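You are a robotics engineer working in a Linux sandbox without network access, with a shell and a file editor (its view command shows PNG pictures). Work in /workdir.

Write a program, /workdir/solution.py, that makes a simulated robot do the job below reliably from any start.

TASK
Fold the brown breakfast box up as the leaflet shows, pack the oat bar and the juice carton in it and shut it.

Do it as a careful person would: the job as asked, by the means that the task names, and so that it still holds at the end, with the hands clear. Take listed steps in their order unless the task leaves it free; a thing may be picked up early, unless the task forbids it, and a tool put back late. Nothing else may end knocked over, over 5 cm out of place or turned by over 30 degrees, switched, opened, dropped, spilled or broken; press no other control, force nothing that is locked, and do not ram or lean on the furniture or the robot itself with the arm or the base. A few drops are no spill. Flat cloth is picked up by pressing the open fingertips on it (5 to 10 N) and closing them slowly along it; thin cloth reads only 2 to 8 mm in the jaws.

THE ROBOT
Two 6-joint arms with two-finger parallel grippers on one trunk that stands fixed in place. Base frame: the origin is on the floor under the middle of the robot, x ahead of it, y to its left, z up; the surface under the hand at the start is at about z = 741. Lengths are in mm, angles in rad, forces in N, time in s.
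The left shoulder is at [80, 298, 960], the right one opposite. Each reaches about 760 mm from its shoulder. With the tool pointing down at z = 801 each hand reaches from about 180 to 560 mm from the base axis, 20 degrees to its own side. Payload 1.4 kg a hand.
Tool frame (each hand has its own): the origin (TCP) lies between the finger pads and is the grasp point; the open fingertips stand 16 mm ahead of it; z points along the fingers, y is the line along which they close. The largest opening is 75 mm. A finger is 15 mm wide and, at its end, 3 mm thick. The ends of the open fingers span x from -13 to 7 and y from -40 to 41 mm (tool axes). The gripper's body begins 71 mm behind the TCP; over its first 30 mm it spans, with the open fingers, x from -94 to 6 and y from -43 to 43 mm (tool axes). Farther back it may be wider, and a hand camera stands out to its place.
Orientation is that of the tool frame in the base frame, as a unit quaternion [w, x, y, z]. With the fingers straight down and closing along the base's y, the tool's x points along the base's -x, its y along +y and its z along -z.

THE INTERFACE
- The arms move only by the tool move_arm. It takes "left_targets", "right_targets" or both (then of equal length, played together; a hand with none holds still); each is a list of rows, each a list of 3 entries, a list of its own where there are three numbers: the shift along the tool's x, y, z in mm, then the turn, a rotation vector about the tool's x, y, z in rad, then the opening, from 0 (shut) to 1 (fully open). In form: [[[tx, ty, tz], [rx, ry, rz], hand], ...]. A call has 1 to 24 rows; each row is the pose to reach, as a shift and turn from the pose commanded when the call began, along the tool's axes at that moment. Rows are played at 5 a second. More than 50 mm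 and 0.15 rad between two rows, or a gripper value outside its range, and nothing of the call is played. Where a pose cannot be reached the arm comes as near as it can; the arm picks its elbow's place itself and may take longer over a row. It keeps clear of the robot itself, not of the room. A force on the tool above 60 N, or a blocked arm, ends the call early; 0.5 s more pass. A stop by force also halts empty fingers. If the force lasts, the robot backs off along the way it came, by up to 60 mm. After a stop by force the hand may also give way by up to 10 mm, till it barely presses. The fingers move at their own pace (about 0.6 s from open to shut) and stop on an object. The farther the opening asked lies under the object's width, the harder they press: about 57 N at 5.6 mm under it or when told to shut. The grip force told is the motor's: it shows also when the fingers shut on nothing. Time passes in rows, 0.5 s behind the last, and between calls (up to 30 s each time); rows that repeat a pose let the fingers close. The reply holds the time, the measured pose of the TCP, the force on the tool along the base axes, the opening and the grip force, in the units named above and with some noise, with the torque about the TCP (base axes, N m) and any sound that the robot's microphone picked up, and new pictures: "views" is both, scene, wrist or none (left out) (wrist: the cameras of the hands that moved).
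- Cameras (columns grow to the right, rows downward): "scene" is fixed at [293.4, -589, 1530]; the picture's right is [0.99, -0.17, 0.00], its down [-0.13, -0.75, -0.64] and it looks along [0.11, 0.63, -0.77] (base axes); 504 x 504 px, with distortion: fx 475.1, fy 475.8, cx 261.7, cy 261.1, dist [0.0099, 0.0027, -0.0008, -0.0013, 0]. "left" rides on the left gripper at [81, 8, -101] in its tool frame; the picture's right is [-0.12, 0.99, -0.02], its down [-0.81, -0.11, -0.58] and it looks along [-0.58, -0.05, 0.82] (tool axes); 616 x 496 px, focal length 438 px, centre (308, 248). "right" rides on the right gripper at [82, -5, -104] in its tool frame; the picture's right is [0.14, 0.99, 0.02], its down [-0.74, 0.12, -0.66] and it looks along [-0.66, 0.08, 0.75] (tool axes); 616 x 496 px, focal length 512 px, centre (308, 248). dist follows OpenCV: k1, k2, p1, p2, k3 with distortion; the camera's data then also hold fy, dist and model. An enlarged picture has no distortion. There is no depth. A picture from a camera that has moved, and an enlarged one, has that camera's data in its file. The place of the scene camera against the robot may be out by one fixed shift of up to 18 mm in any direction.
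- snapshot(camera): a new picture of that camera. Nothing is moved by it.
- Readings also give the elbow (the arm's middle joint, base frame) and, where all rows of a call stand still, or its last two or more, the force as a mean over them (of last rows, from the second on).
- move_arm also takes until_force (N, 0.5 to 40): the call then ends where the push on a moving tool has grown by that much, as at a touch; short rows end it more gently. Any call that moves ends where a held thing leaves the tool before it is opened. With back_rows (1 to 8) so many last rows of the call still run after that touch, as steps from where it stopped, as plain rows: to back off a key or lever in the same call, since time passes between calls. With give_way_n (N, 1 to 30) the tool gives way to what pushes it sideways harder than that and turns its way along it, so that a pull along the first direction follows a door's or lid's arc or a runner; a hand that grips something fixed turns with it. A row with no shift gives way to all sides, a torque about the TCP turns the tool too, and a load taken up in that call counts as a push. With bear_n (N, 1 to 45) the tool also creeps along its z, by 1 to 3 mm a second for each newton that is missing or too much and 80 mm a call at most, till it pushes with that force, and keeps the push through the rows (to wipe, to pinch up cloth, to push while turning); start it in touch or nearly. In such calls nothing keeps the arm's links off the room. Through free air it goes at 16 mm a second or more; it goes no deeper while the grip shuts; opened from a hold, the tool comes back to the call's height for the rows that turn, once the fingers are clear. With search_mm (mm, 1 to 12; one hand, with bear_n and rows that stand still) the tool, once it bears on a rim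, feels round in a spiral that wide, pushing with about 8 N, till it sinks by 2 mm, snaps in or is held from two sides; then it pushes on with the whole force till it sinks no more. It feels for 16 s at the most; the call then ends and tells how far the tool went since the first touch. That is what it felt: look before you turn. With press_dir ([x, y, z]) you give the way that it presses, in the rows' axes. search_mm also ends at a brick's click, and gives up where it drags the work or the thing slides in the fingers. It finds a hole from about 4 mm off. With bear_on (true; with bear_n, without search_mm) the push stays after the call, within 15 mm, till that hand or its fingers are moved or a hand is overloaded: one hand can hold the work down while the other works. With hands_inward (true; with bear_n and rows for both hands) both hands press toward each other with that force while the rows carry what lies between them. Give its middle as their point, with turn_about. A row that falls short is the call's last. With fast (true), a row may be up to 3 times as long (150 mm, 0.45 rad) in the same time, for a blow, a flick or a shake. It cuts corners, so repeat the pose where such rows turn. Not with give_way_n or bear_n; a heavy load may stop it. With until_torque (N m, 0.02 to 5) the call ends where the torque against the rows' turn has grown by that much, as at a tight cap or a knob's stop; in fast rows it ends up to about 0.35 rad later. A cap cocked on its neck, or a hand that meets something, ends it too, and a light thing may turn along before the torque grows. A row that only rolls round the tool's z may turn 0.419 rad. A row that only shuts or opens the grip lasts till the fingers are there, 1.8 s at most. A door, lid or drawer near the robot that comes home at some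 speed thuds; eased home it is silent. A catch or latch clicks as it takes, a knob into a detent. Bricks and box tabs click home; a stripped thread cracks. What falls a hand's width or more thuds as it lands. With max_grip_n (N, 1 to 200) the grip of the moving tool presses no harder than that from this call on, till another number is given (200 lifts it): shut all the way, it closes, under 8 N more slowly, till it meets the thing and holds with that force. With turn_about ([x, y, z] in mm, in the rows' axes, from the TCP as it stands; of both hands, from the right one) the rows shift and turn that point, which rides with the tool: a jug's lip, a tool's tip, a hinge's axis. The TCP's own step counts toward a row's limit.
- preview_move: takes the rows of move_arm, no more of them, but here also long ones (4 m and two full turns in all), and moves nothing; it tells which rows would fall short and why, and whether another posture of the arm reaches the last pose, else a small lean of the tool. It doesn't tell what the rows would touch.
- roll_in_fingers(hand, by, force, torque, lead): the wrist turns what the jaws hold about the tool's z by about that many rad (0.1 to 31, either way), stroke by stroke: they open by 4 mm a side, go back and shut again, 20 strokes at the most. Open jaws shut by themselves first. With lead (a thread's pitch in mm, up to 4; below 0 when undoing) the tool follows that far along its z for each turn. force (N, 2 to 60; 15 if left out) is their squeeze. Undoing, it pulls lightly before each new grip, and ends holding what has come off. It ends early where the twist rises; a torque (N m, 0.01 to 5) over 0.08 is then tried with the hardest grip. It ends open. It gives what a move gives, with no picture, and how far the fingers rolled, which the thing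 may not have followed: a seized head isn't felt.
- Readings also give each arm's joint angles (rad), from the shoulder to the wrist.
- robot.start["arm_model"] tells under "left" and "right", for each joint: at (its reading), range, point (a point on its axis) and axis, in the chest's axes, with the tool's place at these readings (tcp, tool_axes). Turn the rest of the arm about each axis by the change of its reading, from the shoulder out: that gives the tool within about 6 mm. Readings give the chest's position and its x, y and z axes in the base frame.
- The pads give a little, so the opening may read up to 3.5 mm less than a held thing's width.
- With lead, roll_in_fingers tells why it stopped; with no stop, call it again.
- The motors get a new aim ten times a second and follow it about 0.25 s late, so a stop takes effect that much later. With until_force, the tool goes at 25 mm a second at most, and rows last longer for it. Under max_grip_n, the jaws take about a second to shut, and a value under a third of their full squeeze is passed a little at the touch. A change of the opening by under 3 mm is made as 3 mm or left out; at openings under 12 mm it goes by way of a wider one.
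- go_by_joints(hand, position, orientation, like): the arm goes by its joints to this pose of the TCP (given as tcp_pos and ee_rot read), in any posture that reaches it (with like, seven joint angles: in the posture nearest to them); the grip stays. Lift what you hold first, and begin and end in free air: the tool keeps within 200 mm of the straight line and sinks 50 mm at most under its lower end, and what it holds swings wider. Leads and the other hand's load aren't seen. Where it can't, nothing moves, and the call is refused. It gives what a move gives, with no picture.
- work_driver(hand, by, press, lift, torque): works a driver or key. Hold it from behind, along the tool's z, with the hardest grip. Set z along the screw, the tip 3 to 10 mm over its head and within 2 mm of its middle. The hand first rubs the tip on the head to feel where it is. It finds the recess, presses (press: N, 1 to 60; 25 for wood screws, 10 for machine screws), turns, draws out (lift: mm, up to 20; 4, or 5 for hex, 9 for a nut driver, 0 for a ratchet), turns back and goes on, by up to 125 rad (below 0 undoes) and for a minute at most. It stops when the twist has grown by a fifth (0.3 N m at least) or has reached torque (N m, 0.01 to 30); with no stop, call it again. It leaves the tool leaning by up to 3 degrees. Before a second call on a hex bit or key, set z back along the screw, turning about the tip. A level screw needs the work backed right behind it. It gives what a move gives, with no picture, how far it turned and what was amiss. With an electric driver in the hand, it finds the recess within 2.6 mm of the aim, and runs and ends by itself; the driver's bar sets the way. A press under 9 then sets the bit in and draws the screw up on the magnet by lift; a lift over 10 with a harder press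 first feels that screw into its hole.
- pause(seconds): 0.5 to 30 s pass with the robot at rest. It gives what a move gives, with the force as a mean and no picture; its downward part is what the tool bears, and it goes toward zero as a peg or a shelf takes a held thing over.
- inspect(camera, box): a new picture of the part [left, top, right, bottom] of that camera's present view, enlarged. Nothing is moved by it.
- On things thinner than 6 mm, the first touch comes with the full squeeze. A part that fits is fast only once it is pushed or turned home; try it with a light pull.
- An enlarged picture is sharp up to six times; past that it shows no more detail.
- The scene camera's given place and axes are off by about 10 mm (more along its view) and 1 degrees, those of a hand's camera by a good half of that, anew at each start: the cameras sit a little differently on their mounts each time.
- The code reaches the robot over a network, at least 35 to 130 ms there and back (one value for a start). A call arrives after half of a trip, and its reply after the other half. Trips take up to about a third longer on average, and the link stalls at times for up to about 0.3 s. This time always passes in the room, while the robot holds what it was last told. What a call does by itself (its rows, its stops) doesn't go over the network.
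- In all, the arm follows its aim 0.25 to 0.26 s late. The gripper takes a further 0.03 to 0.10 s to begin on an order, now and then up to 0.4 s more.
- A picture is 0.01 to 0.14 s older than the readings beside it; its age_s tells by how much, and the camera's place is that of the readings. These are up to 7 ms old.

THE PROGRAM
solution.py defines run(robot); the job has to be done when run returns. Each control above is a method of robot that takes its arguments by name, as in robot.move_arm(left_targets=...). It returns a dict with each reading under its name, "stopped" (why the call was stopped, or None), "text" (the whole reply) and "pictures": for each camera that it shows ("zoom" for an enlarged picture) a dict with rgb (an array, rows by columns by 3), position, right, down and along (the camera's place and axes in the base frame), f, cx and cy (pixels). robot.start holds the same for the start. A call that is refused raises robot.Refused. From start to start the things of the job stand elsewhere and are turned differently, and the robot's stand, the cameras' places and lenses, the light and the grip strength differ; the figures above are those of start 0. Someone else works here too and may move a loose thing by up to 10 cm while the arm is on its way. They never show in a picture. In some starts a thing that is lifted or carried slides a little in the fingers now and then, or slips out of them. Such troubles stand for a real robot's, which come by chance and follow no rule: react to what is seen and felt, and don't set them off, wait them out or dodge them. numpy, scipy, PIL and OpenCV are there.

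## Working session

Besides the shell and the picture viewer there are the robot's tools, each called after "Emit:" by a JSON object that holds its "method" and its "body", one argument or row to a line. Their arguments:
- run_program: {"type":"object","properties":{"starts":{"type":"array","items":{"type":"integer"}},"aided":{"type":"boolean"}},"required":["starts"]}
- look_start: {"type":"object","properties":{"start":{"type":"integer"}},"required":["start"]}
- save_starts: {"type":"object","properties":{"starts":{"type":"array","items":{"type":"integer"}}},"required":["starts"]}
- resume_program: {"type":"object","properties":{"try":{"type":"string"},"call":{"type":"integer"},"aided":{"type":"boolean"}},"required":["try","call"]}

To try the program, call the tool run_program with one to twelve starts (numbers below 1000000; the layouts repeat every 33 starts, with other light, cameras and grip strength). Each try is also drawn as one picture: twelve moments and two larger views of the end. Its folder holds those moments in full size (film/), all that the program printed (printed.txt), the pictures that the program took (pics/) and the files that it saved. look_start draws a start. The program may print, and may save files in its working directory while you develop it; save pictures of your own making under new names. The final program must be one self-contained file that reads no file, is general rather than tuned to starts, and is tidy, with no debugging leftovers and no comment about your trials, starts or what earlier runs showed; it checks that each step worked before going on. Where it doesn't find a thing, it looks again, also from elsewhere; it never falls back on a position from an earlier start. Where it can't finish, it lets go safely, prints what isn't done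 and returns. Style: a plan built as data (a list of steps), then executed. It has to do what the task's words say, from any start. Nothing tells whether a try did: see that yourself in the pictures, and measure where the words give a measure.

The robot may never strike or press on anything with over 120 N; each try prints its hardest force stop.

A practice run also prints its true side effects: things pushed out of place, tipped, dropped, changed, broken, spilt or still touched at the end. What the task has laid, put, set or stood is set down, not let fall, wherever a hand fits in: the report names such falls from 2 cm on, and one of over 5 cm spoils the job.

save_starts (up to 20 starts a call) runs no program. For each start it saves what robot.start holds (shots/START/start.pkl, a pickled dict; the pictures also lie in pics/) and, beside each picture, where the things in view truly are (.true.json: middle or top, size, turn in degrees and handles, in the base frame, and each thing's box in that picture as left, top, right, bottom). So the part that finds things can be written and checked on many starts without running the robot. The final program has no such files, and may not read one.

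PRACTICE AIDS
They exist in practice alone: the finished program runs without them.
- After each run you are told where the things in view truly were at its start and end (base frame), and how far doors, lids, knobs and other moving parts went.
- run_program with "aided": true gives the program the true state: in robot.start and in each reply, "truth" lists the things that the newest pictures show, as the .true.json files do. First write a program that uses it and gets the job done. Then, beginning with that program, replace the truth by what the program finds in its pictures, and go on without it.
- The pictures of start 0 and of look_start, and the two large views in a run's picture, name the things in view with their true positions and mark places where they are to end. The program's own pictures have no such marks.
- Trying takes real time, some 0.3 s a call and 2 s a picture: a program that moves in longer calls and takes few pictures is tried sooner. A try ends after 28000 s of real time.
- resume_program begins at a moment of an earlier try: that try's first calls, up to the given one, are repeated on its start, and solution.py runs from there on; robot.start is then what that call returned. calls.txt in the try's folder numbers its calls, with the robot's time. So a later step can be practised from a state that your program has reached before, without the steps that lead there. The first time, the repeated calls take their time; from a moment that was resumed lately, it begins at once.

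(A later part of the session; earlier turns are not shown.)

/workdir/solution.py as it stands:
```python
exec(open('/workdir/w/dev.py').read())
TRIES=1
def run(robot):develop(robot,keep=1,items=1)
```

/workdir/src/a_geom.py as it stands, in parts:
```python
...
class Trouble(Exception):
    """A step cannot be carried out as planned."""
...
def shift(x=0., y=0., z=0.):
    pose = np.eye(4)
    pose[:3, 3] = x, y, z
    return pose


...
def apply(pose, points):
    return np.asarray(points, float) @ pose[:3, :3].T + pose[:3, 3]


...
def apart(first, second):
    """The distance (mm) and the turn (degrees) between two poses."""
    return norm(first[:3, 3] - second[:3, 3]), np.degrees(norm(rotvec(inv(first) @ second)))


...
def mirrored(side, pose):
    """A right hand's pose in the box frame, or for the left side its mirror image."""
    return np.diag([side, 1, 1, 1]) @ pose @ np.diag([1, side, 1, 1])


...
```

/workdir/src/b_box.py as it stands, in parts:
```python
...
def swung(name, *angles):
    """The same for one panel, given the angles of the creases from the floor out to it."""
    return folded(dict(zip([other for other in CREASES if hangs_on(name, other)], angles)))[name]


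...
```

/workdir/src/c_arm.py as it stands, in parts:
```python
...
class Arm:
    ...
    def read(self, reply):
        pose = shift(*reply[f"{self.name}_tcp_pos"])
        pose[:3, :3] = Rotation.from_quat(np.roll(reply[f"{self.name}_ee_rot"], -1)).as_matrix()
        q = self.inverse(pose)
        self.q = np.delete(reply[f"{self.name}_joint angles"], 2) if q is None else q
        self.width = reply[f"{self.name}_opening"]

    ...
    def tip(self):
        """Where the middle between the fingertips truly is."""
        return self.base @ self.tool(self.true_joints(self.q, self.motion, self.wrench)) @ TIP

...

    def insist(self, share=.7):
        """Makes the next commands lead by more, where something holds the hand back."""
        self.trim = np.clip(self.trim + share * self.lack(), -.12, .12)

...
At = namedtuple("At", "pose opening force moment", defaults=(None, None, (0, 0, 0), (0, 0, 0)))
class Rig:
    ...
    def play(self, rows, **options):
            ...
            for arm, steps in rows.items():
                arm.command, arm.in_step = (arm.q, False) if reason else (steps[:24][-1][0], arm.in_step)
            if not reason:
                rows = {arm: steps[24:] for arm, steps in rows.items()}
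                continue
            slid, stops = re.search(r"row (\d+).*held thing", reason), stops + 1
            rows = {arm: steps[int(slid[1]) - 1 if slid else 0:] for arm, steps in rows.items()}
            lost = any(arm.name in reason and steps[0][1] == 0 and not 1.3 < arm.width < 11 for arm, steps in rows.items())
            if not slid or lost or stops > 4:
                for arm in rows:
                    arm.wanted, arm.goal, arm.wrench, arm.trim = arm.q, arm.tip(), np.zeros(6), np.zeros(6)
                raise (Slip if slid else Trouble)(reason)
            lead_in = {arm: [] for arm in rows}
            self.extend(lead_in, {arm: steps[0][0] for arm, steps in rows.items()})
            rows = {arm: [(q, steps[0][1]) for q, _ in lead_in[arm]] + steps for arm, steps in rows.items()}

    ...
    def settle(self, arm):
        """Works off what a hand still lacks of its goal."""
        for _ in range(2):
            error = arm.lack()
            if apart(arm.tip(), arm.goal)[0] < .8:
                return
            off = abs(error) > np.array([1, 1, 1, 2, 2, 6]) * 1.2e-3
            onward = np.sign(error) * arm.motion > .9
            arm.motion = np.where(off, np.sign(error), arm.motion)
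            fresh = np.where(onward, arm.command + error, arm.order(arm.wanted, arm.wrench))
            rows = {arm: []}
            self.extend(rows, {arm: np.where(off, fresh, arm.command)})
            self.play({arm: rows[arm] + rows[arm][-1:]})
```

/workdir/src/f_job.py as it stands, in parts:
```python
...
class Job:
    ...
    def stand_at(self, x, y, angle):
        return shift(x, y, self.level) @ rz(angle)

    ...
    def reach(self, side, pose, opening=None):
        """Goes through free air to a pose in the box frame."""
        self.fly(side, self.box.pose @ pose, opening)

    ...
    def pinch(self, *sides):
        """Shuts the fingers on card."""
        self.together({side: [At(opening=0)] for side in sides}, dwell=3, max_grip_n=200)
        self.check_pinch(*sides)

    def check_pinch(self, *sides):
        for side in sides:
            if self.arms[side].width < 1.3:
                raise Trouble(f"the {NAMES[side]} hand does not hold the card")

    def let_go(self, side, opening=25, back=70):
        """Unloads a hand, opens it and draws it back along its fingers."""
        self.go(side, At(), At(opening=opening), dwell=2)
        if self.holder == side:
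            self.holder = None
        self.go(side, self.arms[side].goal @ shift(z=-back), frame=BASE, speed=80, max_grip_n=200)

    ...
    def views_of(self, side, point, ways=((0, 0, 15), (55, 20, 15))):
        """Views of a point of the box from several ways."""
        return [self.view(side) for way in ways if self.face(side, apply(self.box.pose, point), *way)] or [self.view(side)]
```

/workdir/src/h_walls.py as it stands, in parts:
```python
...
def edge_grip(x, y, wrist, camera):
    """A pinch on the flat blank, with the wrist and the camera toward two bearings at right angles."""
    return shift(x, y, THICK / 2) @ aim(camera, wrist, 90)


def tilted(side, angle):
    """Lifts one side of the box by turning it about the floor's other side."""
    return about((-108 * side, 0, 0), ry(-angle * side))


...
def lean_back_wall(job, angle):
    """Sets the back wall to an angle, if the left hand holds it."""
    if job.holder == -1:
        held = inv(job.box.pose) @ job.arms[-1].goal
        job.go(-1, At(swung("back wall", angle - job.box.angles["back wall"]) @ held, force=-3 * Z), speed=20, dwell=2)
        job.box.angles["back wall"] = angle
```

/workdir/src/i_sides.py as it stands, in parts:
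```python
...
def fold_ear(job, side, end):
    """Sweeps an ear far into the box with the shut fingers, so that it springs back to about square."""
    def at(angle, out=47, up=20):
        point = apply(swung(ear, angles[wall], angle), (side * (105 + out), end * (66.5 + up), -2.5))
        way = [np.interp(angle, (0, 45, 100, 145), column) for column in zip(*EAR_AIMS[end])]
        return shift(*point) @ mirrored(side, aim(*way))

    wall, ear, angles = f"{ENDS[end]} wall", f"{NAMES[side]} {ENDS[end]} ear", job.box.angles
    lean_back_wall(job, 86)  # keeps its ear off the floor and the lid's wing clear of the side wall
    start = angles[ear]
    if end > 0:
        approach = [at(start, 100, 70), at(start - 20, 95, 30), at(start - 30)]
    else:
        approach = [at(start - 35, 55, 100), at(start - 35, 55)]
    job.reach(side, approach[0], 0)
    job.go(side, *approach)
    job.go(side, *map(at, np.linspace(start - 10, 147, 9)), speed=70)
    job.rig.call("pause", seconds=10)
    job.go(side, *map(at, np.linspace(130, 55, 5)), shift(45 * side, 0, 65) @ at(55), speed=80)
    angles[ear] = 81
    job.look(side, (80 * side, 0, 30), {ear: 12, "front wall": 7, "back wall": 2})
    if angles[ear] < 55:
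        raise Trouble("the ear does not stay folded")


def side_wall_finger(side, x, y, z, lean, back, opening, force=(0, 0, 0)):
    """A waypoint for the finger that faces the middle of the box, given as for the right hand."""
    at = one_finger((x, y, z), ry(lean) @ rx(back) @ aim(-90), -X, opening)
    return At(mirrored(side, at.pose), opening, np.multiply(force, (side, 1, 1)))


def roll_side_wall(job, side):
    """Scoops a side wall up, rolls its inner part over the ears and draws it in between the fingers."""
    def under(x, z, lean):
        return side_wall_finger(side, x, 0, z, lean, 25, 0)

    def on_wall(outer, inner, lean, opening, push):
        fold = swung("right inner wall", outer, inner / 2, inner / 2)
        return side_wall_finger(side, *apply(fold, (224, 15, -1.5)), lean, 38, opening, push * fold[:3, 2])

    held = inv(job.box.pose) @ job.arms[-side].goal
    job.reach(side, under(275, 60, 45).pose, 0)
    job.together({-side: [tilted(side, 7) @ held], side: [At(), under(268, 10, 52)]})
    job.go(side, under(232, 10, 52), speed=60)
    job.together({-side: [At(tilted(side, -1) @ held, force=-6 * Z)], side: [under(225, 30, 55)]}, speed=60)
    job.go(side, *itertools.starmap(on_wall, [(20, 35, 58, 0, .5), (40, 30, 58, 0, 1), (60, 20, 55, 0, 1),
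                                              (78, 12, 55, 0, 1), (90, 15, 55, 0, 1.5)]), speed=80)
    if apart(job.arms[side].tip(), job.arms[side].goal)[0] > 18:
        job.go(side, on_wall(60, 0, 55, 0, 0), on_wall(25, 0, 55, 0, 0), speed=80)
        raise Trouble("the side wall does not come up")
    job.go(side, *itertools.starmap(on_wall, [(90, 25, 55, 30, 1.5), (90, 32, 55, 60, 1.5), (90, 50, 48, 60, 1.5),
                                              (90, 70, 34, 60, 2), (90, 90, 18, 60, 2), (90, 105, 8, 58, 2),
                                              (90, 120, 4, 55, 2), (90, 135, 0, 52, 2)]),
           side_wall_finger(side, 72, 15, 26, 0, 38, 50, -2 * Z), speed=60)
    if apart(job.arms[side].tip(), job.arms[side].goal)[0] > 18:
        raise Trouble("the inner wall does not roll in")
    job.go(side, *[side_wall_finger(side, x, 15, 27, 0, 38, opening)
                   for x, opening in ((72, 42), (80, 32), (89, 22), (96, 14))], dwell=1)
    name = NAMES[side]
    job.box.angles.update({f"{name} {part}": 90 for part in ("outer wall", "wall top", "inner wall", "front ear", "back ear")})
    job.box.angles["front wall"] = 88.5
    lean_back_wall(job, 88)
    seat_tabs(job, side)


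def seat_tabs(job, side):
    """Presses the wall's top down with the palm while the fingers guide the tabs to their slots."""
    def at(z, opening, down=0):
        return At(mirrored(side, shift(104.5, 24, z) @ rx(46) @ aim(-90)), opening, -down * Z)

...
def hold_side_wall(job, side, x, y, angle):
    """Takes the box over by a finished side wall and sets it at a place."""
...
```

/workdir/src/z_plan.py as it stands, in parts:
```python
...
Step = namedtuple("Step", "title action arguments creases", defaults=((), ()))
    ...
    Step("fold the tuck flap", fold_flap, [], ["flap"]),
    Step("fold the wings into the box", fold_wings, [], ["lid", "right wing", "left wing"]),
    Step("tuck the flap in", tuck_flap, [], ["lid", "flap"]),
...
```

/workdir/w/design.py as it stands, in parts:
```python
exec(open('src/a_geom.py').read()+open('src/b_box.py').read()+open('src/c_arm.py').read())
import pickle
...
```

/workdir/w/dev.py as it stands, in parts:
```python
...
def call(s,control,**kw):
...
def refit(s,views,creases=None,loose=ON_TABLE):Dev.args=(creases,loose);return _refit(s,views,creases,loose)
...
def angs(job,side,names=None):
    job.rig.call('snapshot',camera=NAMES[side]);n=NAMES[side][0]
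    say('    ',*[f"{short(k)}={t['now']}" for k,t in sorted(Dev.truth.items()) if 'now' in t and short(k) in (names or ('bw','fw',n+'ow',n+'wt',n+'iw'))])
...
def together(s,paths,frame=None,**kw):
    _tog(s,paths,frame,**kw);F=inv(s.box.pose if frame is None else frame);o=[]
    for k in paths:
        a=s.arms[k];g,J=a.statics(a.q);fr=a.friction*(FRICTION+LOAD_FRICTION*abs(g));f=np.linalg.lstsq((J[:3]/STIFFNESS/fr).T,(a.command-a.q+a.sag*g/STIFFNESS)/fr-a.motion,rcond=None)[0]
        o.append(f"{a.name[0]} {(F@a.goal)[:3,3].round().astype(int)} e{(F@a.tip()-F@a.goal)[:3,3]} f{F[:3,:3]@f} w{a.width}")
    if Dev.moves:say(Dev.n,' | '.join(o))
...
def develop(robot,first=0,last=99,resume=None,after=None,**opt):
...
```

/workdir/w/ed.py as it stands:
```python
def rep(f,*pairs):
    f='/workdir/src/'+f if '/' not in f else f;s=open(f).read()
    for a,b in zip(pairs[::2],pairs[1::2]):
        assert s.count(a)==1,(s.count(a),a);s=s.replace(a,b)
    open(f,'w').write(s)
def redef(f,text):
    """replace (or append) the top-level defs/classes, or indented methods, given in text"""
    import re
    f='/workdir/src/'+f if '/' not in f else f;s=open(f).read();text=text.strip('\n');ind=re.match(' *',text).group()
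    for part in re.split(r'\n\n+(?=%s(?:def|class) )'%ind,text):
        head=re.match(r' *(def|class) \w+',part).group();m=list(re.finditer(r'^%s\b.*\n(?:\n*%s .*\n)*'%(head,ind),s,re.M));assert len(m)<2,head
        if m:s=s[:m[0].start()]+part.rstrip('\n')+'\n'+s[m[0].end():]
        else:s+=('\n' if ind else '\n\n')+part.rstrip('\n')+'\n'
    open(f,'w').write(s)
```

```bash
cd /workdir && sed -n '/ 16 pack/,$p' runs/087_start1/log.txt | sed 's/  */ /g; s/\[ /[/g' | sed 's/ [rl]wt=90([0-9]*)//g; s/ [rl]iw=90([0-9]*)//g' | cut -c1-170; w/ov 087_2:235,246 087_1:367,377,416,448-474
```

```text
== 334: 16 pack the oat bar
336 r [105 -5 35] e[-0.6 -1.7 -1. ] f[0. 0.1 0.3] w21.7
339 r [105 -5 35] e[0.2 0.2 -0.2] f[-0.1 -0.6 0.7] w8.8
340 r [105 -5 35] e[0.1 0.1 -0.2] f[-0.1 -1. -0.7] w8.8
 # 344 0.91/516 moved [0.3 6.3 0.2] 0.5 ERR [-1.2 -0.5 0.2] -0.4
 i 348 oat bar 0.7 [584.7 333.5] -177 [103.2 35.3 17.5] ERR [0.8 -0.9 0.3] 0 true size [106.0, 37.0, 17.0]
351 l [0 0 8] e[1.7 0.4 -1.8] f[-0.2 -0. 0.1] w59.8
354 l [-325 297 9] e[0.2 0.9 -0.4] f[-0.2 -0.5 1. ] w36.0
355 l [-325 297 24] e[1.2 2.6 2.3] f[-0.1 -0.3 0.3] w36.4
357 l [-39 -2 103] e[5.6 1.6 2.6] f[-0.6 -0.2 0.5] w36.4
358 l [-39 20 33] e[-1.6 -1.1 -2.1] f[0.7 0.5 -1.3] w36.4
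361 l [-39 20 16] e[-2. 0.6 -1.5] f[0.2 -0.1 0.2] w36.4
362 l [-39 20 16] e[-1.6 0.7 -1.8] f[-0.1 -0.3 0.8] w45.5
363 l [432 -29 845] e[1.5 -1.7 0.3] f[-0.4 0.4 0.4] w45.5
 # 367 0.98/448 moved [1.4 -0.2 -0.2] 0.0 ERR [-0.8 -1.1 0. ] -0.2
== 367: 17 push the oat bar to the back
369 l [-41 -20 10] e[-4.2 -2. -4.2] f[0.3 0.2 0.7] w0.0
372 l [-41 25 10] e[0.7 1.3 2.9] f[0. 0.6 0. ] w0.0
373 l [-41 -20 90] e[4.6 1.3 3. ] f[-0.7 -0.2 0.4] w0.0
 # 377 0.96/437 moved [0.6 0.8 -0.2] 0.0 ERR [-0.4 -0.2 -0.2] -0.1
== 377: 18 pack the juice carton
379 l [-105 -5 35] e[-6.5 -1.2 -2.2] f[0.7 0.1 0.3] w29.4
380 l [-105 -5 35] e[-0.1 -0.4 -2.3] f[-0.6 -0.6 1.6] w8.8
381 r [103 -13 35] e[1.1 0.1 -0.9] f[-0.3 -1.1 1.4] w29.7
382 r [439 -211 851] e[2.8 1. 3.5] f[0.6 0.2 -1.1] w29.7
385 l [-105 -5 35] e[-0. -0.6 -1.4] f[0. 0. 0.2] w21.7
388 l [-105 -5 35] e[-0.2 -0.4 0.1] f[-0. 0.6 -0.7] w8.8
389 l [-105 -5 35] e[-0.1 -0.2 0.4] f[-0.1 1. -3.3] w8.8
 # 393 0.81/522 moved [0.5 -2.7 0.5] -0.1 ERR [1.4 -0.6 0.5] -0.1
 i 397 juice carton 0.9 [585.8 -337.5] -3 [76.6 44.6 29.9] ERR [-1.6 -1.9 -0.6] -0 true size [45.0, 76.0, 31.0]
400 r [2 0 8] e[-1.4 -1.1 -1.6] f[0.2 0.1 -0.1] w68.9
403 r [328 309 8] e[1.8 -4.6 -1.1] f[-0.2 0.4 0.4] w40.9
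404 r [328 309 23] e[-0.3 0.2 1.2] f[0.2 -0.4 2.2] w40.9
406 r [50 1 100] e[-2.6 0.2 -0.5] f[1.2 -0.2 3.2] w40.9
407 r [50 -16 30] e[2.3 -1.8 -1.4] f[-0.7 0.3 0.5] w40.9
410 r [50 -16 13] e[5.8 -0.9 -4. ] f[-0.8 0.1 -1. ] w40.9
411 r [50 -16 13] e[2.4 0.3 -3.9] f[-0.1 -0.1 -0.3] w49.7
412 r [405 29 845] e[1.6 0.9 2.6] f[-0. 0.2 -0.9] w49.7
 # 416 0.86/449 moved [0.4 -1.1 0.7] -0.5 ERR [1.1 -0.9 1.2] -0.1
== 416: 19 fold the tuck flap
418 l [-105 -5 35] e[1.7 -1.2 -0.1] f[-0.3 0.7 -0.8] w21.7
421 l [-105 -5 35] e[-0.6 -0.5 -0.9] f[0.2 -0.5 0.6] w8.8
422 l [-105 -5 35] e[-0.7 -0.5 -0.7] f[0.2 -0.2 -2.1] w8.8
 # 426 0.85/571 moved [-0.3 -3.2 0.6] -0.3 ERR [1.4 -0.9 0.6] 0.0
 # 428 0.71/247 moved [0.9 -0.4 -0.1] -0.3 ERR [2.2 -1.2 0.5] -0.2 fw=91(90)
430 r [30 68 240] e[1.6 -3.9 -5. ] f[1.1 0.1 1.6] w49.7
431 r [30 68 240] e[-1.3 -1.7 -0.8] f[1.5 -0.1 1.4] w2.1
432 r [30 29 199] e[-4.5 -7. -2. ] f[-0.4 1.8 1.7] w2.1
434 r [30 41 228] e[-3.1 -0.8 1. ] f[2.4 -1.1 1.1] w2.1
435 r [30 41 228] e[-0.7 -2.4 -1.8] f[1. -0.2 1.2] w25.2
436 r [420 32 1007] e[-0.9 2.5 2.4] f[1.4 0.5 -0.6] w25.2
 # 438 0.83/315 moved [-3.6 -0.9 -0.3] 0.2 ERR [2. -2.3 -0.9] -0.3 flap=45
== 438: 20 fold the wings into the box
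440 l [-105 -5 35] e[0.8 -1.1 0.2] f[0.2 1.5 -2.4] w21.7
443 l [-105 -5 35] e[2.1 1.3 0.9] f[-0.4 -0.6 0.9] w8.8
444 l [-105 -5 35] e[2.1 1.4 1. ] f[-0.4 -0.4 -1.4] w8.8
 # 448 0.88/738 moved [2.2 -4.9 0.1] -0.4 ERR [0.1 -1. 0.1] -0.3
449 l [-107 -1 35] e[2. 1.4 0.8] f[-0.3 -0.5 0.6] w29.7
450 l [348 105 851] e[-0.9 -0.5 -2.2] f[-0.4 0.4 0.7] w29.7
 # 452 0.82/217 moved [0.3 -1.5 -0.1] 0.0 ERR [0.4 -2.5 -0. ] -0.3
 # 454 0.79/192 moved [-0.5 2.9 -0.3] -0.0 ERR [0.1 0.4 -0.4] -0.4
458 r [143 66 151] e[-0.2 -3.1 -1.3] f[-0. 0.6 0.2] w50.0 | l [-143 66 151] e[0.6 -3.5 -0.3] f[-0.2 0.6 0.3] w49.7
459 r [143 66 151] e[0.5 -1.4 -1.3] f[-0.1 0.3 0.3] w2.1 | l [-143 66 151] e[0.4 -0.9 -0.4] f[-0.4 0.1 0.9] w2.1
460 r [129 34 151] e[0.3 -0.8 -0. ] f[-0.9 1.3 -1.6] w2.1 | l [-129 34 151] e[-0.4 -2.8 -0. ] f[0.7 1.3 -1.7] w2.1
461 r [90 20 151] e[1.2 2.7 2.2] f[-0.3 -0.7 0.1] w2.1 | l [-90 20 151] e[-0.5 2.4 2.6] f[0. -0.9 0.8] w2.1
462 r [97 -19 105] e[-0.1 -0.1 4.5] f[-0.3 1.7 -3.1] w2.1 | l [-97 -19 105] e[1.9 1.1 6.1] f[0.5 2.5 -3.6] w2.1
463 r [141 -38 170] e[2.6 7.4 10.8] f[-1.4 1. -2.5] w20.3
465 r [55 0 161] e[0.3 6.4 6.2] f[-0.5 -0.4 -1. ] w0.0
466 l [-141 -38 170] e[-1. 10.9 11.8] f[0. -2.8 0.2] w19.9
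467 r [55 -34 121] e[2.4 0.4 5.7] f[-1.6 1. -4. ] w0.0
469 r [55 21 179] e[0.7 1. 2.3] f[-0.7 0.5 -1.3] w0.0
 # 474 0.74/368 moved [-4.4 -62.5 0.2] -23.9 ERR [2.1 -1.1 0.2] -0.3 lid=16(14) rw=90(69) lw=90(52)
== 474: 21 tuck the flap in
RETRY 474 the left arm cannot reach [510. -2. 833.] ['tuck_flap:100', 'reach:40', 'fly:36']
TROUBLE 474 could not tuck the flap in ['carry_out:44']
```

View /workdir/w/m.png

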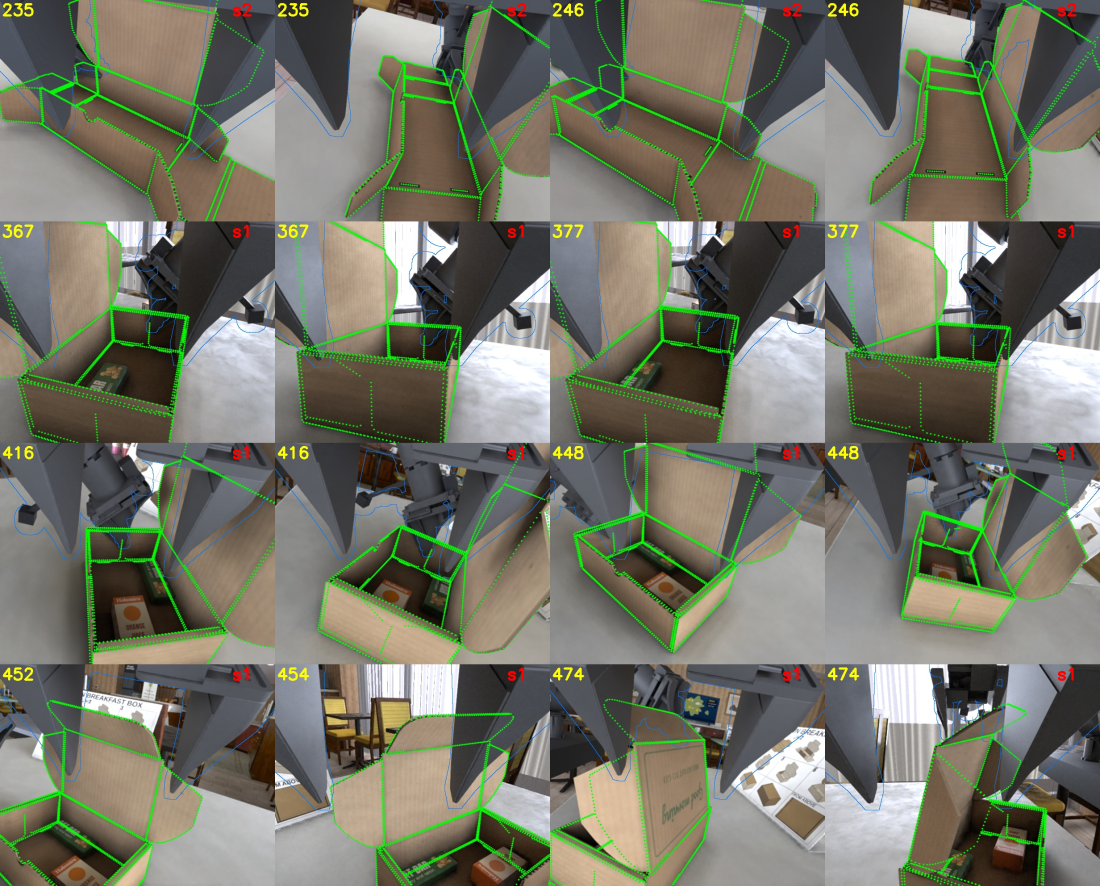

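```bash
cd /workdir && cat w/sc.py; cat w/dry.py | head -60; RUN=079 w/lg ' 20 fold' | sed -n '9,22p' | cut -c1-150
```

```text
exec(open('/workdir/w/dev.py').read())
job=restore('069_start6',102)
def margin(side,B,poses):
    a=job.arms[side];out=(9,0)
    for P in poses:
        q=a.inverse(inv(a.base)@B@(P.pose if isinstance(P,At) else P)@inv(TIP))
        if q is None:return (-9,'far')
        m=np.r_[q-LOWEST-[0,0,.3,0,0,0],HIGHEST-q];out=min(out,(m.min(),'-+'[m.argmin()//6]+str(m.argmin()%6+1)))
    return out
def scan(side,poses,xs,ys,yaws):
    for yaw in yaws:
        for y in ys:print(yaw,y,*['%d:%5.2f%s'%(x,*margin(side,job.stand_at(x,y,yaw),poses)) for x in xs])
def trunk(side,B,poses):
    a=job.arms[side];r=Router(a,job.arms[-side],job.blocks()[:1],30);Q=[a.solve(B@(P.pose if isinstance(P,At) else P),.3) for P in poses]
    return np.array([-99,-99]) if any(q is None for q in Q) else r.gaps(np.array(Q)).min(0)[:2].round()
# mock robot: the world is whatever the program believes
exec(open('/workdir/solution.py').read())
os.makedirs('/tmp/dry',exist_ok=True);os.chdir('/tmp/dry')
STIFFNESS[:]=1e9;FRICTION[:]=1e-9;LOAD_FRICTION[:]=0
FING=np.array([(x,t/2,14-s,t/2) for s in(1.5,4,7,10,14,18,23,28,34,41,49,58,68,78) for t in[np.interp(s,[0,15,35,65],[3,5.5,12,23])] for w in[np.interp(s,[0,15,35,80],[11,15,27,90])] for x in np.linspace(6-t/2,6-w+t/2,4)])
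def polydist(P,Q):
    E=np.roll(Q,-1,0)-Q;D=P[:,None]-Q;t=((D*E).sum(-1)/(E*E).sum(-1)).clip(0,1);d=norm(D-t[...,None]*E,axis=-1).min(1)
    c=((D[...,1]<0)!=(D[...,1]<E[:,1]))&(D[...,0]<E[:,0]*D[...,1]/np.where(E[:,1]==0,1,E[:,1]));return np.where(c.sum(1)%2,0,d)
LAB=[f'f{14-z:.0f}' for z in FING[:,2]]*2+['cam' if s[0]==6 and s[1]>20 else f'L{s[0]:.0f}' for s in BALLS[:-12]]
def fine(job,a,q,op,box=None,skip=0):
    T=a.base@a.tool(a.true_joints(q));S=np.vstack([FING*[1,s,1,1]+[0,s*op/2,0,0] for s in(1,-1)]);W=a.balls(q,op)
    P=np.vstack([apply(T,S[:,:3]),W[:-12]]);r=np.r_[S[:,3]-999*(14-S[:,2]<skip),BALLS[:-12,4]];d=P[:,2]-r-job.level;out={'table':(d.min(),LAB[d.argmin()])}
    for k,F in (box or job.box).panels().items():
        Q=apply(inv(F),P);d=np.hypot(polydist(Q[:,:2],PANELS[k].outline),Q[:,2]-1.5)-1.5-r;out[short(k)]=(d.min(),LAB[d.argmin()])
    for k,b in [('trunk',TRUNK),('stand',job.blocks()[1])]+[(n[:3],i.block()) for n,i in job.items.items() if i.pose is not None]:
        d=norm(np.maximum(abs(apply(inv(b.pose),P))-b.half,0),axis=1)-r;d[len(S):len(S)+6]=99;out[k]=(d.min(),LAB[d.argmin()])
    return out
_play=Rig.play
def play(s,rows,**kw):
    job=Dev.job
    if job.box is not None:
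        for a in rows:
            o=s.arms[-a.side];R=[(a.command,rows[a][0][1])]+rows[a];G=[]
            for i,(p,q) in enumerate(zip(R,R[1:])):
                for t in(.5,1):
                    g=fine(job,a,p[0]+(q[0]-p[0])*t,q[1]);d=norm(a.balls(*q)[:,None]-o.balls(*(rows[o][i] if o in rows else (o.command,o.opening))),axis=-1)-BALLS[:,4]-BALLS[:,4:5];g['arm']=(d.min(),'');G.append(g)
            out=[]
            for k in G[0]:
                i=np.argmin([g[k][0] for g in G]);d,n=G[i][k]
                if d<(18 if k in('arm','trunk','stand') else 7):out.append(f'{k}:{d:.0f}{n}@{(i+1)/len(G):.1f}')
            m=min(min((q-LOWEST).min(),(HIGHEST-q).min()) for q,_ in rows[a])
            if m<.15:out.append(f'joint:{m:.2f}')
            if out and Dev.gaps:say('  gap',Dev.n+1,a.name[0],[f'{f.name}:{f.lineno}' for f in traceback.extract_stack() if '/src/' in f.filename and f.filename[13]>'f'][-1:],*out)
    _play(s,rows,**kw)
    for a in rows:
        a.q=a.command.copy();a.width=a.opening or 2.2
        for i in job.items.values():
            if not a.opening and i.pose is not None and apart(a.goal,i.pose)[0]<30:Mock.held[a.side]=i.size[1]
        if a.opening:Mock.held.pop(a.side,0)
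        a.width=Mock.held.get(a.side,a.width)
    s.clicks+=1
Rig.play=play;Dev.gaps=1
class Mock:
    class Refused(Exception):pass
    held={}
    def __init__(s):s.start=pickle.load(open('/workdir/shots/6/start.pkl','rb'))
    def __getattr__(s,k):return lambda **kw:dict(text='',stopped=None)
    def snapshot(s,camera):
        job=Dev.job;c=job.cameras[1 if camera=='right' else -1];C=c.arm.tool(c.arm.q)@c.on_tool
        p=dict(position=C[:3,3],right=C[:3,0],down=C[:3,1],along=C[:3,2],f=480,cx=308,cy=248,rgb=np.zeros((496,616,3),'uint8'));v=View(c,p,job.arms[-c.arm.side])
        px=np.mgrid[.5:496:2,.5:616:2][::-1].reshape(2,-1).T;P=(job.box or Box(shift(400,60,740)@rz(-130))).panels();R=v.rays(px);L=ray_lengths(P,v.pose[:3,3],R)
        col=[np.array([150,124,98])*(.8+.2*abs(F[2,2])+.1*abs(F[0,2])) for F in P.values()]+[(40,110,60),(230,120,30),(170,170,170)];L=[L]
        for i,y in zip(job.items.values(),(380,-350)):
            b=i.block() if i.pose is not None else Block(shift(400,y,740+i.size[2]/2),i.size/2);o=apply(inv(b.pose),v.pose[:3,3]);w=R@b.pose[:3,:3]+1e-9;lo,hi=(-b.half-o)/w,(b.half-o)/w
            e,l=np.minimum(lo,hi).max(1),np.maximum(lo,hi).min(1);L.append(np.where((e<l)&(e>0),e,np.inf)[:,None])
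        p['rgb']=cv2.resize(np.array(col)[np.hstack(L+[np.full((len(R),1),1e8)]).argmin(1)].reshape(248,308,3).astype('uint8'),(616,496))
        return dict(text='',stopped=None,pictures={camera:p})
scene=lambda *a,**k:0
def ready(x0):
    def f(job):
 # 375 0.89/272 moved [-0.3 0.5 0.2] 0.2 ERR [-0.4 -0.1 -0.3] 0.0 rwt=90(86) lwt=90(86)
378 r [143 67 151] e[-0.3 -2.1 -1.6] f[0.1 0.4 0.4] w50.0 | l [-143 67 151] e[-0.5 -4.4 -1. ] f[0.1 0.4 0.1] w50.0
379 r [143 67 151] e[-0.2 -0.1 -2.2] f[0.3 0. 0.8] w2.2 | l [-143 67 151] e[-0.4 0.1 -1.5] f[-0.2 -0.3 0.5] w2.2
380 r [129 34 151] e[0.9 -3. -1.2] f[-0.7 1.1 -1. ] w2.2 | l [-129 34 151] e[-0.4 -2.4 -0.1] f[0.6 1.1 -1.1] w2.2
381 r [90 21 151] e[-1.8 0.8 1.7] f[0.1 0. -0.1] w2.2 | l [-90 21 151] e[-4.4 4.6 1.8] f[0.2 -2.7 2.3] w2.2
382 r [97 -18 106] e[-3.4 0.8 4.6] f[-0.1 2. -3.7] w2.2 | l [-97 -18 106] e[-2. 0.3 3.9] f[0.6 1.2 -3.2] w2.2
 !! 384 ['2.29 times; it has an f, cx and cy of its own'] 
 s 384 ERR [3.1 1.6 0. ] 0.3 lid=39(34) rwt=90(86) riw=90(94) lwt=90(86)
385 r [141 -36 171] e[1.7 8.7 10.8] f[-0.9 -0.5 -1.8] w20.0
387 r [55 2 162] e[0.3 7.6 5.1] f[-0.3 -0.7 -1. ] w0.0
 o 388 ERR [3.1 1.6 0. ] 0.3 lid=39(34) flap=44(39) rwt=90(86) riw=90(94) rw=90(86) lwt=90(86)
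389 l [-141 -36 171] e[-2.6 9.8 12.3] f[1.2 -0.6 -1.7] w20.2
390 r [55 -32 122] e[-2.5 16. 10.9] f[-0.2 -1.5 -2.9] w0.0
 !! 393 ['2.29 times; it has an f, cx and cy of its own'] 
```

```bash
cd /workdir && cat > /tmp/e.py <<'EOF'
exec(open('/workdir/w/ed.py').read())
rep('i_sides.py','def at(angle, out=47, up=20):','def at(angle, out=41, up=20):','at(start - 30)]','at(start - 35, 45)]')
redef('i_sides.py','''
def roll_side_wall(job, side):
    """Scoops a side wall up, rolls its inner part over the ears and draws it in between the fingers."""
    def under(x, z, lean):
        return side_wall_finger(side, x, 0, z, lean, 25, 0)

    def raising(outer, inner, opening=0):
        fold = swung("right inner wall", outer, inner / 2, inner / 2)
        return side_wall_finger(side, *apply(fold, (224, 15, -1.5)), 56, 38, opening, outer / 55 * fold[:3, 2])

    def rolling(inner, lean, down):
        top = min(.85 * inner, 88)
        x, y, z = apply(swung("right inner wall", 90, top, inner - top), (231, 15, -1.5))
        return side_wall_finger(side, x, y, z, lean, 38, (107 - x) / cos(lean), (-2, 0, -down))

    arm, held = job.arms[side], inv(job.box.pose) @ job.arms[-side].goal
    job.reach(side, under(275, 60, 45).pose, 0)
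    job.together({-side: [tilted(side, 7) @ held], side: [At(), under(268, 10, 52)]})
    job.go(side, under(232, 10, 52), speed=60)
    job.together({-side: [At(tilted(side, -1) @ held, force=-6 * Z)], side: [under(225, 30, 55)]}, speed=60)
    job.go(side, raising(20, 35), raising(40, 30), raising(60, 20), raising(78, 12), raising(90, 15), speed=80)
    if arm.off_goal() > 18:
        job.go(side, raising(60, 0).pose, raising(25, 0).pose, speed=80)
        raise Trouble("the side wall does not come up")
    job.go(side, raising(90, 25, 30), raising(90, 32, 60), rolling(50, 48, 2.5), rolling(70, 34, 4),
           rolling(90, 18, 5), rolling(105, 8, 5), speed=60, dwell=1)
    angs(job, side)
    job.go(side, rolling(120, 4, 4), rolling(135, 0, 3), rolling(147, 0, 2), speed=40, dwell=1)
    angs(job, side)
    if arm.off_goal() > 18:
        raise Trouble("the inner wall does not roll in")
    job.go(side, *[side_wall_finger(side, x, 15, 27, 0, 38, 110 - x) for x in (80, 88, 96)], dwell=1)
    name = NAMES[side]
    job.box.angles.update({f"{name} {part}": 90 for part in ("outer wall", "wall top", "inner wall", "front ear", "back ear")})
    job.box.angles["front wall"] = 88.5
    lean_back_wall(job, 88)
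    seat_tabs(job, side)
''')
rep('c_arm.py','stops > 4','stops > 8','''    def insist(self''','''    def off_goal(self):
        return apart(self.tip(), self.goal)[0]

    def insist(self''','apart(arm.tip(), arm.goal)[0] < .8','arm.off_goal() < .8')
redef('k_lid.py','''
def set_box_down(job):
    hold_side_wall(job, -1, 410, 0, -90)
    job.let_go(-1, 30, 90)


def fold_wings(job):
    """Both hands fold the wings and lower the lid till they are between the side walls; one then presses it on."""
    def grip(side, lid, wing, out=0):
        fold = swung(wings[side], angles["back wall"], lid, wing)
        return fold @ mirrored(side, edge_grip(145, 217, 49, -41)) @ shift(z=-out)

    def both(lid, wing, push=0, **options):
        """Takes the lid and both wings from where they are to these angles."""
        stages = {side: np.linspace((angles["lid"], angles[name], 0), (lid, wing, push), 6) for side, name in wings.items()}
        job.together({side: [At(grip(side, *stage[:2]), force=-stage[2] * Z) for stage in stages[side][1:]]
                      for side in NAMES}, speed=70, **options)
        angles.update({"lid": lid, **dict.fromkeys(wings.values(), wing)})

    def leaving(side):
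        return [At(), At(opening=18), At(), At(), grip(side, 38, 88, 35), shift(45 * side, 0, 20) @ grip(side, 33, 75, 35)]

    angles, wings = job.box.angles, {side: f"{name} wing" for side, name in NAMES.items()}
    views = [view for side in NAMES for view in job.views_of(side, (70 * side, 66, 110), [(0, 0, 30)])]
    job.refit(views, dict.fromkeys(("lid", "flap", *wings.values()), 3))
    for side, name in wings.items():
        job.reach(side, grip(side, angles["lid"], angles[name], 70), 40)
    job.together({side: [grip(side, angles["lid"], angles[name])] for side, name in wings.items()})
    job.pinch(*NAMES)
    both(angles["lid"], 50)
    job.box.pose = job.stand_at(465, 0, -90)
    both(angles["lid"], 105)
    both(33, 98, 3)
    for _ in range(2):
        job.together({side: [At(grip(side, 41, 91), force=-3.5 * Z)] for side in NAMES}, speed=40, dwell=1)
        for arm in job.arms.values():
            arm.insist()
        angs(job, 1, ("lid", "flap", "rw", "lw"))
    job.check_pinch(*NAMES)
    angles.update({"lid": 41, **dict.fromkeys(wings.values(), 88)})
    job.arms[1].trim = np.zeros(6)
    job.together({1: leaving(1), -1: [At(force=-5.5 * Z)]}, speed=80)
    job.reach(1, lid_finger(job, 41, off=35).pose, 0)
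    angs(job, 1, ("lid", "flap", "rw", "lw"))
    job.go(1, lid_finger(job, 41), speed=50)
    job.arms[-1].trim = np.zeros(6)
    job.together({-1: leaving(-1), 1: [lid_finger(job, 42, 5.5)]}, speed=80)
    angs(job, 1, ("lid", "flap", "rw", "lw"))
    job.go(1, *[lid_finger(job, angle, 5.5) for angle in (47, 52, 57)], speed=40)
    job.rig.call("pause", seconds=8)
    angs(job, 1, ("lid", "flap", "rw", "lw"))
    job.go(1, lid_finger(job, 52, 2), lid_finger(job, 45), lid_finger(job, 40, off=30), speed=40)
    angles["lid"] = 46
    look_at_lid(job, dict.fromkeys(wings.values(), 10))
    if angles["lid"] < 33:
        raise Trouble("the wings are not between the side walls")


def lid_finger(job, lid, push=0, off=0):
    """A waypoint for the right hand's shut fingers on the half-shut lid."""
    point = apply(swung("lid", job.box.angles["back wall"], lid), (55, 248, -2.5 - off))
    return At(shift(*point) @ aim(-60, -40, 35), 0, -push * Z)


def look_at_lid(job, creases=()):
    views = [view for side in NAMES for view in job.views_of(side, (0, -10, 70), [(50, 50, 35)])]
    return job.refit(views, {"lid": 10, "flap": 15, **dict(creases)})
''')
rep('z_plan.py','''    Step("fold the wings''','''    Step("set the box down", set_box_down),
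    Step("fold the wings''')
EOF
python /tmp/e.py; sed -n '60,$p' w/dry.py
cat > solution.py <<'EOF'
exec(open('/workdir/w/dev.py').read())
TRIES=1
def run(robot):develop(robot,first=20,last=22,resume=('087_start1',438),keep=1)
EOF
python w/dry.py | grep -E 'gap|TROU|Err|line' | cut -c1-170
```

```text
    def f(job):
        job.far=x0+330;job.box=Box(job.stand_at(x0,10,-91))
        for s,i in zip((-1,1),job.items.values()):i.pose=place_aside(job,s)
    return f
_dev=develop
develop=lambda r,*a,**k:_dev(r,*a,**{**k,'verbose':1,'moves':0,'keep':0,**eval('dict(%s)'%','.join(sys.argv[1:]))})
if __name__=='__main__':run(Mock())
  gap 440 l ['hold_side_wall:110'] flap:7L3@0.6 lfe:-7f34@0.7 lbe:2f2@0.7 low:-8f41@0.7 lwt:-7f34@0.8 liw:-8f41@0.8 lw:-6L6@0.1 jui:1f2@0.9
  gap 441 l ['hold_side_wall:112'] lfe:-3f2@0.1 lbe:5f2@0.1 low:-5f23@0.1 lwt:-5f34@0.1 liw:-5f41@0.1 jui:7f2@0.1
  gap 442 l ['hold_side_wall:113'] lfe:-3f2@0.5 lbe:6f2@0.5 low:-5f23@0.5 lwt:-5f34@1.0 liw:-5f34@1.0
  gap 447 l ['set_box_down:144'] lfe:-3f4@0.2 lbe:6f2@0.2 low:-6f28@0.2 lwt:-6f34@0.2 liw:-4f41@0.1 jui:0f2@0.4
  gap 448 l ['set_box_down:144'] jui:7f2@0.1
  gap 456 r ['fold_wings:49'] rw:-2f2@0.1
  gap 456 l ['fold_wings:49'] lw:-2f2@0.1
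  gap 457 r ['both:36'] rw:-5f23@0.1
  gap 457 l ['both:36'] lw:-4f23@0.1
  gap 458 r ['both:36'] flap:-8f68@1.0 rw:2f23@0.3 arm:-24@1.0
  gap 458 l ['both:36'] flap:-8f68@1.0 lw:3f23@0.3 arm:-24@1.0
  gap 459 r ['both:36'] flap:-1f78@0.1 rw:-3f10@0.2 arm:-17@0.1
  gap 459 l ['both:36'] flap:-1f78@0.1 lw:-3f10@0.2 arm:-17@0.1
  gap 460 r ['fold_wings:55'] flap:0f78@0.2 rw:-3f14@0.3
  gap 460 l ['fold_wings:55'] flap:0f78@0.2 lw:-4f10@0.3
  gap 462 r ['fold_wings:55'] rw:1f4@0.2
  gap 462 l ['fold_wings:55'] lw:1f4@0.2
  gap 464 r ['fold_wings:62'] flap:-5f68@0.1 rw:-4f23@0.0
  gap 464 l ['fold_wings:62'] flap:-2f68@0.0 lw:-5f23@0.0
  gap 468 r ['fold_wings:65'] lid:-3f4@1.0 flap:-0f18@1.0
  gap 469 l ['fold_wings:67'] flap:-5f68@0.2 lw:-5f23@0.0
  gap 469 r ['fold_wings:67'] lid:-4f18@0.2 flap:-4f18@0.2
  gap 471 r ['fold_wings:69'] lid:-5f23@0.4 flap:-9f41@0.9
  gap 474 r ['fold_wings:72'] lid:-5f18@0.3 flap:-8f41@0.1
```

```bash
cd /workdir && cat > /tmp/e.py <<'EOF'
exec(open('/workdir/w/ed.py').read())
rep('k_lid.py','edge_grip(145, 217, 49, -41)','edge_grip(146, 214, 48, -42)','both(angles["lid"], 105)','both(angles["lid"], 97)','both(33, 98, 3)','both(33, 96, 3)','At(opening=18)','At(opening=14)')
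EOF
python /tmp/e.py; python w/dry.py | grep -E 'gap|TROU|Err|line' | grep ' r ' | cut -c1-170 | head -8
```

```text
  gap 457 r ['fold_wings:49'] rw:-2f2@0.1
  gap 458 r ['both:36'] rw:-5f18@0.1
  gap 459 r ['both:36'] flap:-2f78@1.0 rw:1f28@0.3 arm:18@1.0
  gap 460 r ['both:36'] flap:2f78@0.1 rw:-2f2@0.1
  gap 461 r ['fold_wings:55'] flap:1f78@0.2 rw:-4f10@0.3
  gap 463 r ['fold_wings:55'] rw:-1f2@0.2
  gap 465 r ['fold_wings:62'] flap:-2f78@0.1 rw:-5f23@0.0
  gap 469 r ['fold_wings:65'] lid:-3f4@1.0 flap:-0f18@1.0
```

Emit:
{"method": "resume_program", "body": {
  "try": "087_start1",
  "call": 438,
  "aided": true
}}

```text
start 1: the program ran to its end; ended at 1139 s after 44 calls; force stops 0; side effects: none; picture: runs/088_start1/film.png
truly, at the start (base frame, mm): brown breakfast box middle [406.0, 180.0, 744.0], turned -158.0 degrees; oat bar middle [510.0, 419.0, 751.0], turned -18.0 degrees; brown breakfast box inside top [408.0, 176.0, 746.0], turned -158.0 degrees; juice carton middle [273.0, -47.0, 758.0], turned -89.0 degrees; brown breakfast box right lid wing middle [367.0, -53.0, 744.0], turned to 0.0 degrees (shut 90.0, open 0.0); brown breakfast box right front ear middle [244.0, 222.0, 744.0], turned to -0.0 degrees (shut 90.0, open 0.0); brown breakfast box tuck flap middle [517.0, -95.0, 744.0], turned to -0.0 degrees (shut 90.0, open 0.0); brown breakfast box front wall middle [369.0, 273.0, 744.0], turned to 0.0 degrees (shut 90.0, open 0.0); brown breakfast box lid middle [481.0, -6.0, 744.0], turned to 0.0 degrees (shut 90.0, open 0.0)
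truly, at the end (base frame, mm): brown breakfast box middle [403.0, 1.0, 744.0], turned -112.0 degrees; oat bar middle [462.0, 23.0, 754.0], turned -112.0 degrees; brown breakfast box inside top [407.0, -1.0, 746.0], turned -112.0 degrees; juice carton middle [361.0, -38.0, 761.0], turned -22.0 degrees; brown breakfast box left lid wing middle [471.0, 95.0, 871.0], turned to 51.5 degrees (shut 90.0, open 0.0); brown breakfast box right lid wing middle [385.0, -107.0, 870.0], turned to 69.0 degrees (shut 90.0, open 0.0); brown breakfast box left wall top middle [442.0, 98.0, 814.0], turned to 84.5 degrees (shut 90.0, open 0.0); brown breakfast box lid middle [447.0, -17.0, 876.0], turned to 14.5 degrees (shut 90.0, open 0.0); brown breakfast box right wall top middle [363.0, -97.0, 814.0], turned to 82.8 degrees (shut 90.0, open 0.0); brown breakfast box left outer wall middle [444.0, 101.0, 779.0], turned to 89.6 degrees (shut 90.0, open 0.0); brown breakfast box left inner wall middle [441.0, 95.0, 780.0], turned to 94.9 degrees (shut 90.0, open 0.0); brown breakfast box tuck flap middle [407.0, -1.0, 955.0], turned to 41.7 degrees (shut 90.0, open 0.0); brown breakfast box right back ear middle [396.0, -110.0, 777.0], turned to 89.6 degrees (shut 90.0, open 0.0); brown breakfast box right inner wall middle [365.0, -93.0, 780.0], turned to 96.6 degrees (shut 90.0, open 0.0); brown breakfast box right outer wall middle [362.0, -100.0, 779.0], turned to 89.6 degrees (shut 90.0, open 0.0); brown breakfast box right front ear middle [329.0, -83.0, 778.0], turned to 89.6 degrees (shut 90.0, open 0.0)
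truly, parts that move: brown breakfast box right lid wing turns from 90 (shut) to 0 (open) degrees: 0 at the start, 0 to 96.7 on the way, 69 at the end; brown breakfast box right front ear turns from 90 (shut) to 0 (open) degrees: -0 at the start, -43.5 to 141.2 on the way, 89.6 at the end; brown breakfast box tuck flap turns from 90 (shut) to 0 (open) degrees: -0 at the start, -0 to 87 on the way, 41.7 at the end; brown breakfast box front wall turns from 90 (shut) to 0 (open) degrees: 0 at the start, 0 to 153 on the way, 89.5 at the end; brown breakfast box lid turns from 90 (shut) to 0 (open) degrees: 0 at the start, -5.1 to 34.9 on the way, 14.5 at the end; brown breakfast box left front ear turns from 90 (shut) to 0 (open) degrees: -0 at the start, -43.3 to 147.4 on the way, 89.6 at the end; brown breakfast box right outer wall turns from 90 (shut) to 0 (open) degrees: -0 at the start, -0.9 to 90.4 on the way, 89.6 at the end; brown breakfast box right wall top turns from 90 (shut) to 0 (open) degrees: -0 at the start, -0 to 95.6 on the way, 82.8 at the end
Could not fold the wings into the box (attempt 1): the wings are not between the side walls.
TROUBLE 482 could not fold the wings into the box ['carry_out:45']
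```

```bash
cd /workdir && sed -i "s/| cut/| sed 's\/ [rl]\\\\(wt\\\\|iw\\\\)=[0-9]*([0-9]*)\/\/g' | cut/" w/lg w/tl && w/lg ' 21 fold'
```

```text
088_start1
== 450: 21 fold the wings into the box
 # 454 0.77/395 moved [0. -0.3 -0.4] -0.1 ERR [0. -1.6 -0.3] -0.2 rwt=90(83) riw=90(97) lwt=90(84) liw=90(95)
458 r [146 67 149] e[0.4 -6.2 -2.3] f[-0.1 1. 0.4] w39.9 | l [-146 67 149] e[-0.3 -5.2 -2.4] f[0.1 0.9 0.1] w39.5
459 r [146 67 149] e[0. -0.8 -2. ] f[0.2 0.1 0.6] w2.1 | l [-146 67 149] e[0.1 -0.1 -2.3] f[-0.2 0.1 0.7] w2.1
460 r [128 29 149] e[0.5 -2.4 -0.6] f[-0.8 1.4 -2. ] w2.1 | l [-128 29 149] e[-0.5 -2.4 -1.4] f[0.3 0.8 -1.2] w2.1
461 r [91 18 149] e[3.3 4.8 3.1] f[-0.6 -1.6 1.1] w2.1 | l [-91 18 149] e[0.7 2.4 2.8] f[-0.1 -0.5 0.7] w2.1
462 r [92 -16 111] e[1.7 -0.2 5.9] f[-0.8 2.7 -4.6] w2.1 | l [-92 -16 111] e[2.5 1.9 6.7] f[0.4 2.7 -5. ] w2.1
463 r [96 -21 99] e[2. -0.4 5.8] f[-1. 3.5 -5.5] w2.1 | l [-96 -21 99] e[2.4 2.4 6.9] f[0.3 1.5 -5.4] w2.1
 lw=91.7 rw=91.2
465 r [96 -21 99] e[2.1 -0.5 5.2] f[-1.8 6.3 -7.7] w2.1 | l [-96 -21 99] e[2.1 1.5 6.3] f[0.2 1.7 -6. ] w2.1
 lw=91.2 rw=91.2
467 r [161 -47 142] e[2.8 2.3 5.3] f[-1.1 1.9 -1.4] w14.0 | l [-96 -21 99] e[3.3 1.4 6.3] f[0.1 2.6 -9.3] w2.1
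 flap=38.1 lw=91.2 lid=34.7 rw=87.2
471 r [55 -2 159] e[0.1 5.8 5.8] f[-0.7 -0. -1.6] w0.0
472 l [-161 -47 142] e[-1.2 2.3 3.8] f[1.3 3.4 -2.7] w14.0 | r [55 -3 158] e[6. -2.3 -5.5] f[0.4 -1.4 -2.5] w0.0
 flap=38.3 lw=84.5 lid=26.3 rw=84.5
474 r [55 -23 137] e[10.1 -8.4 -13.3] f[-0.8 0. -3.6] w0.0
 flap=41.3 lw=81.5 lid=23.0 rw=82.3
477 r [55 23 179] e[-0.9 0.6 2. ] f[0.1 0. 0.2] w0.0
 # 482 0.77/395 moved [0.4 -59.8 -0.2] -22.0 ERR [0.3 -0.3 -0.2] -0.3 bw=91 lid=14(14) flap=53(42) rwt=90(83) riw=90(97) rw=70(69) lwt=90(84) liw=90(95) lw=67(52)
RETRY 482 the wings are not between the side walls ['fold_wings:76']
TROUBLE 482 could not fold the wings into the box ['carry_out:45']
```

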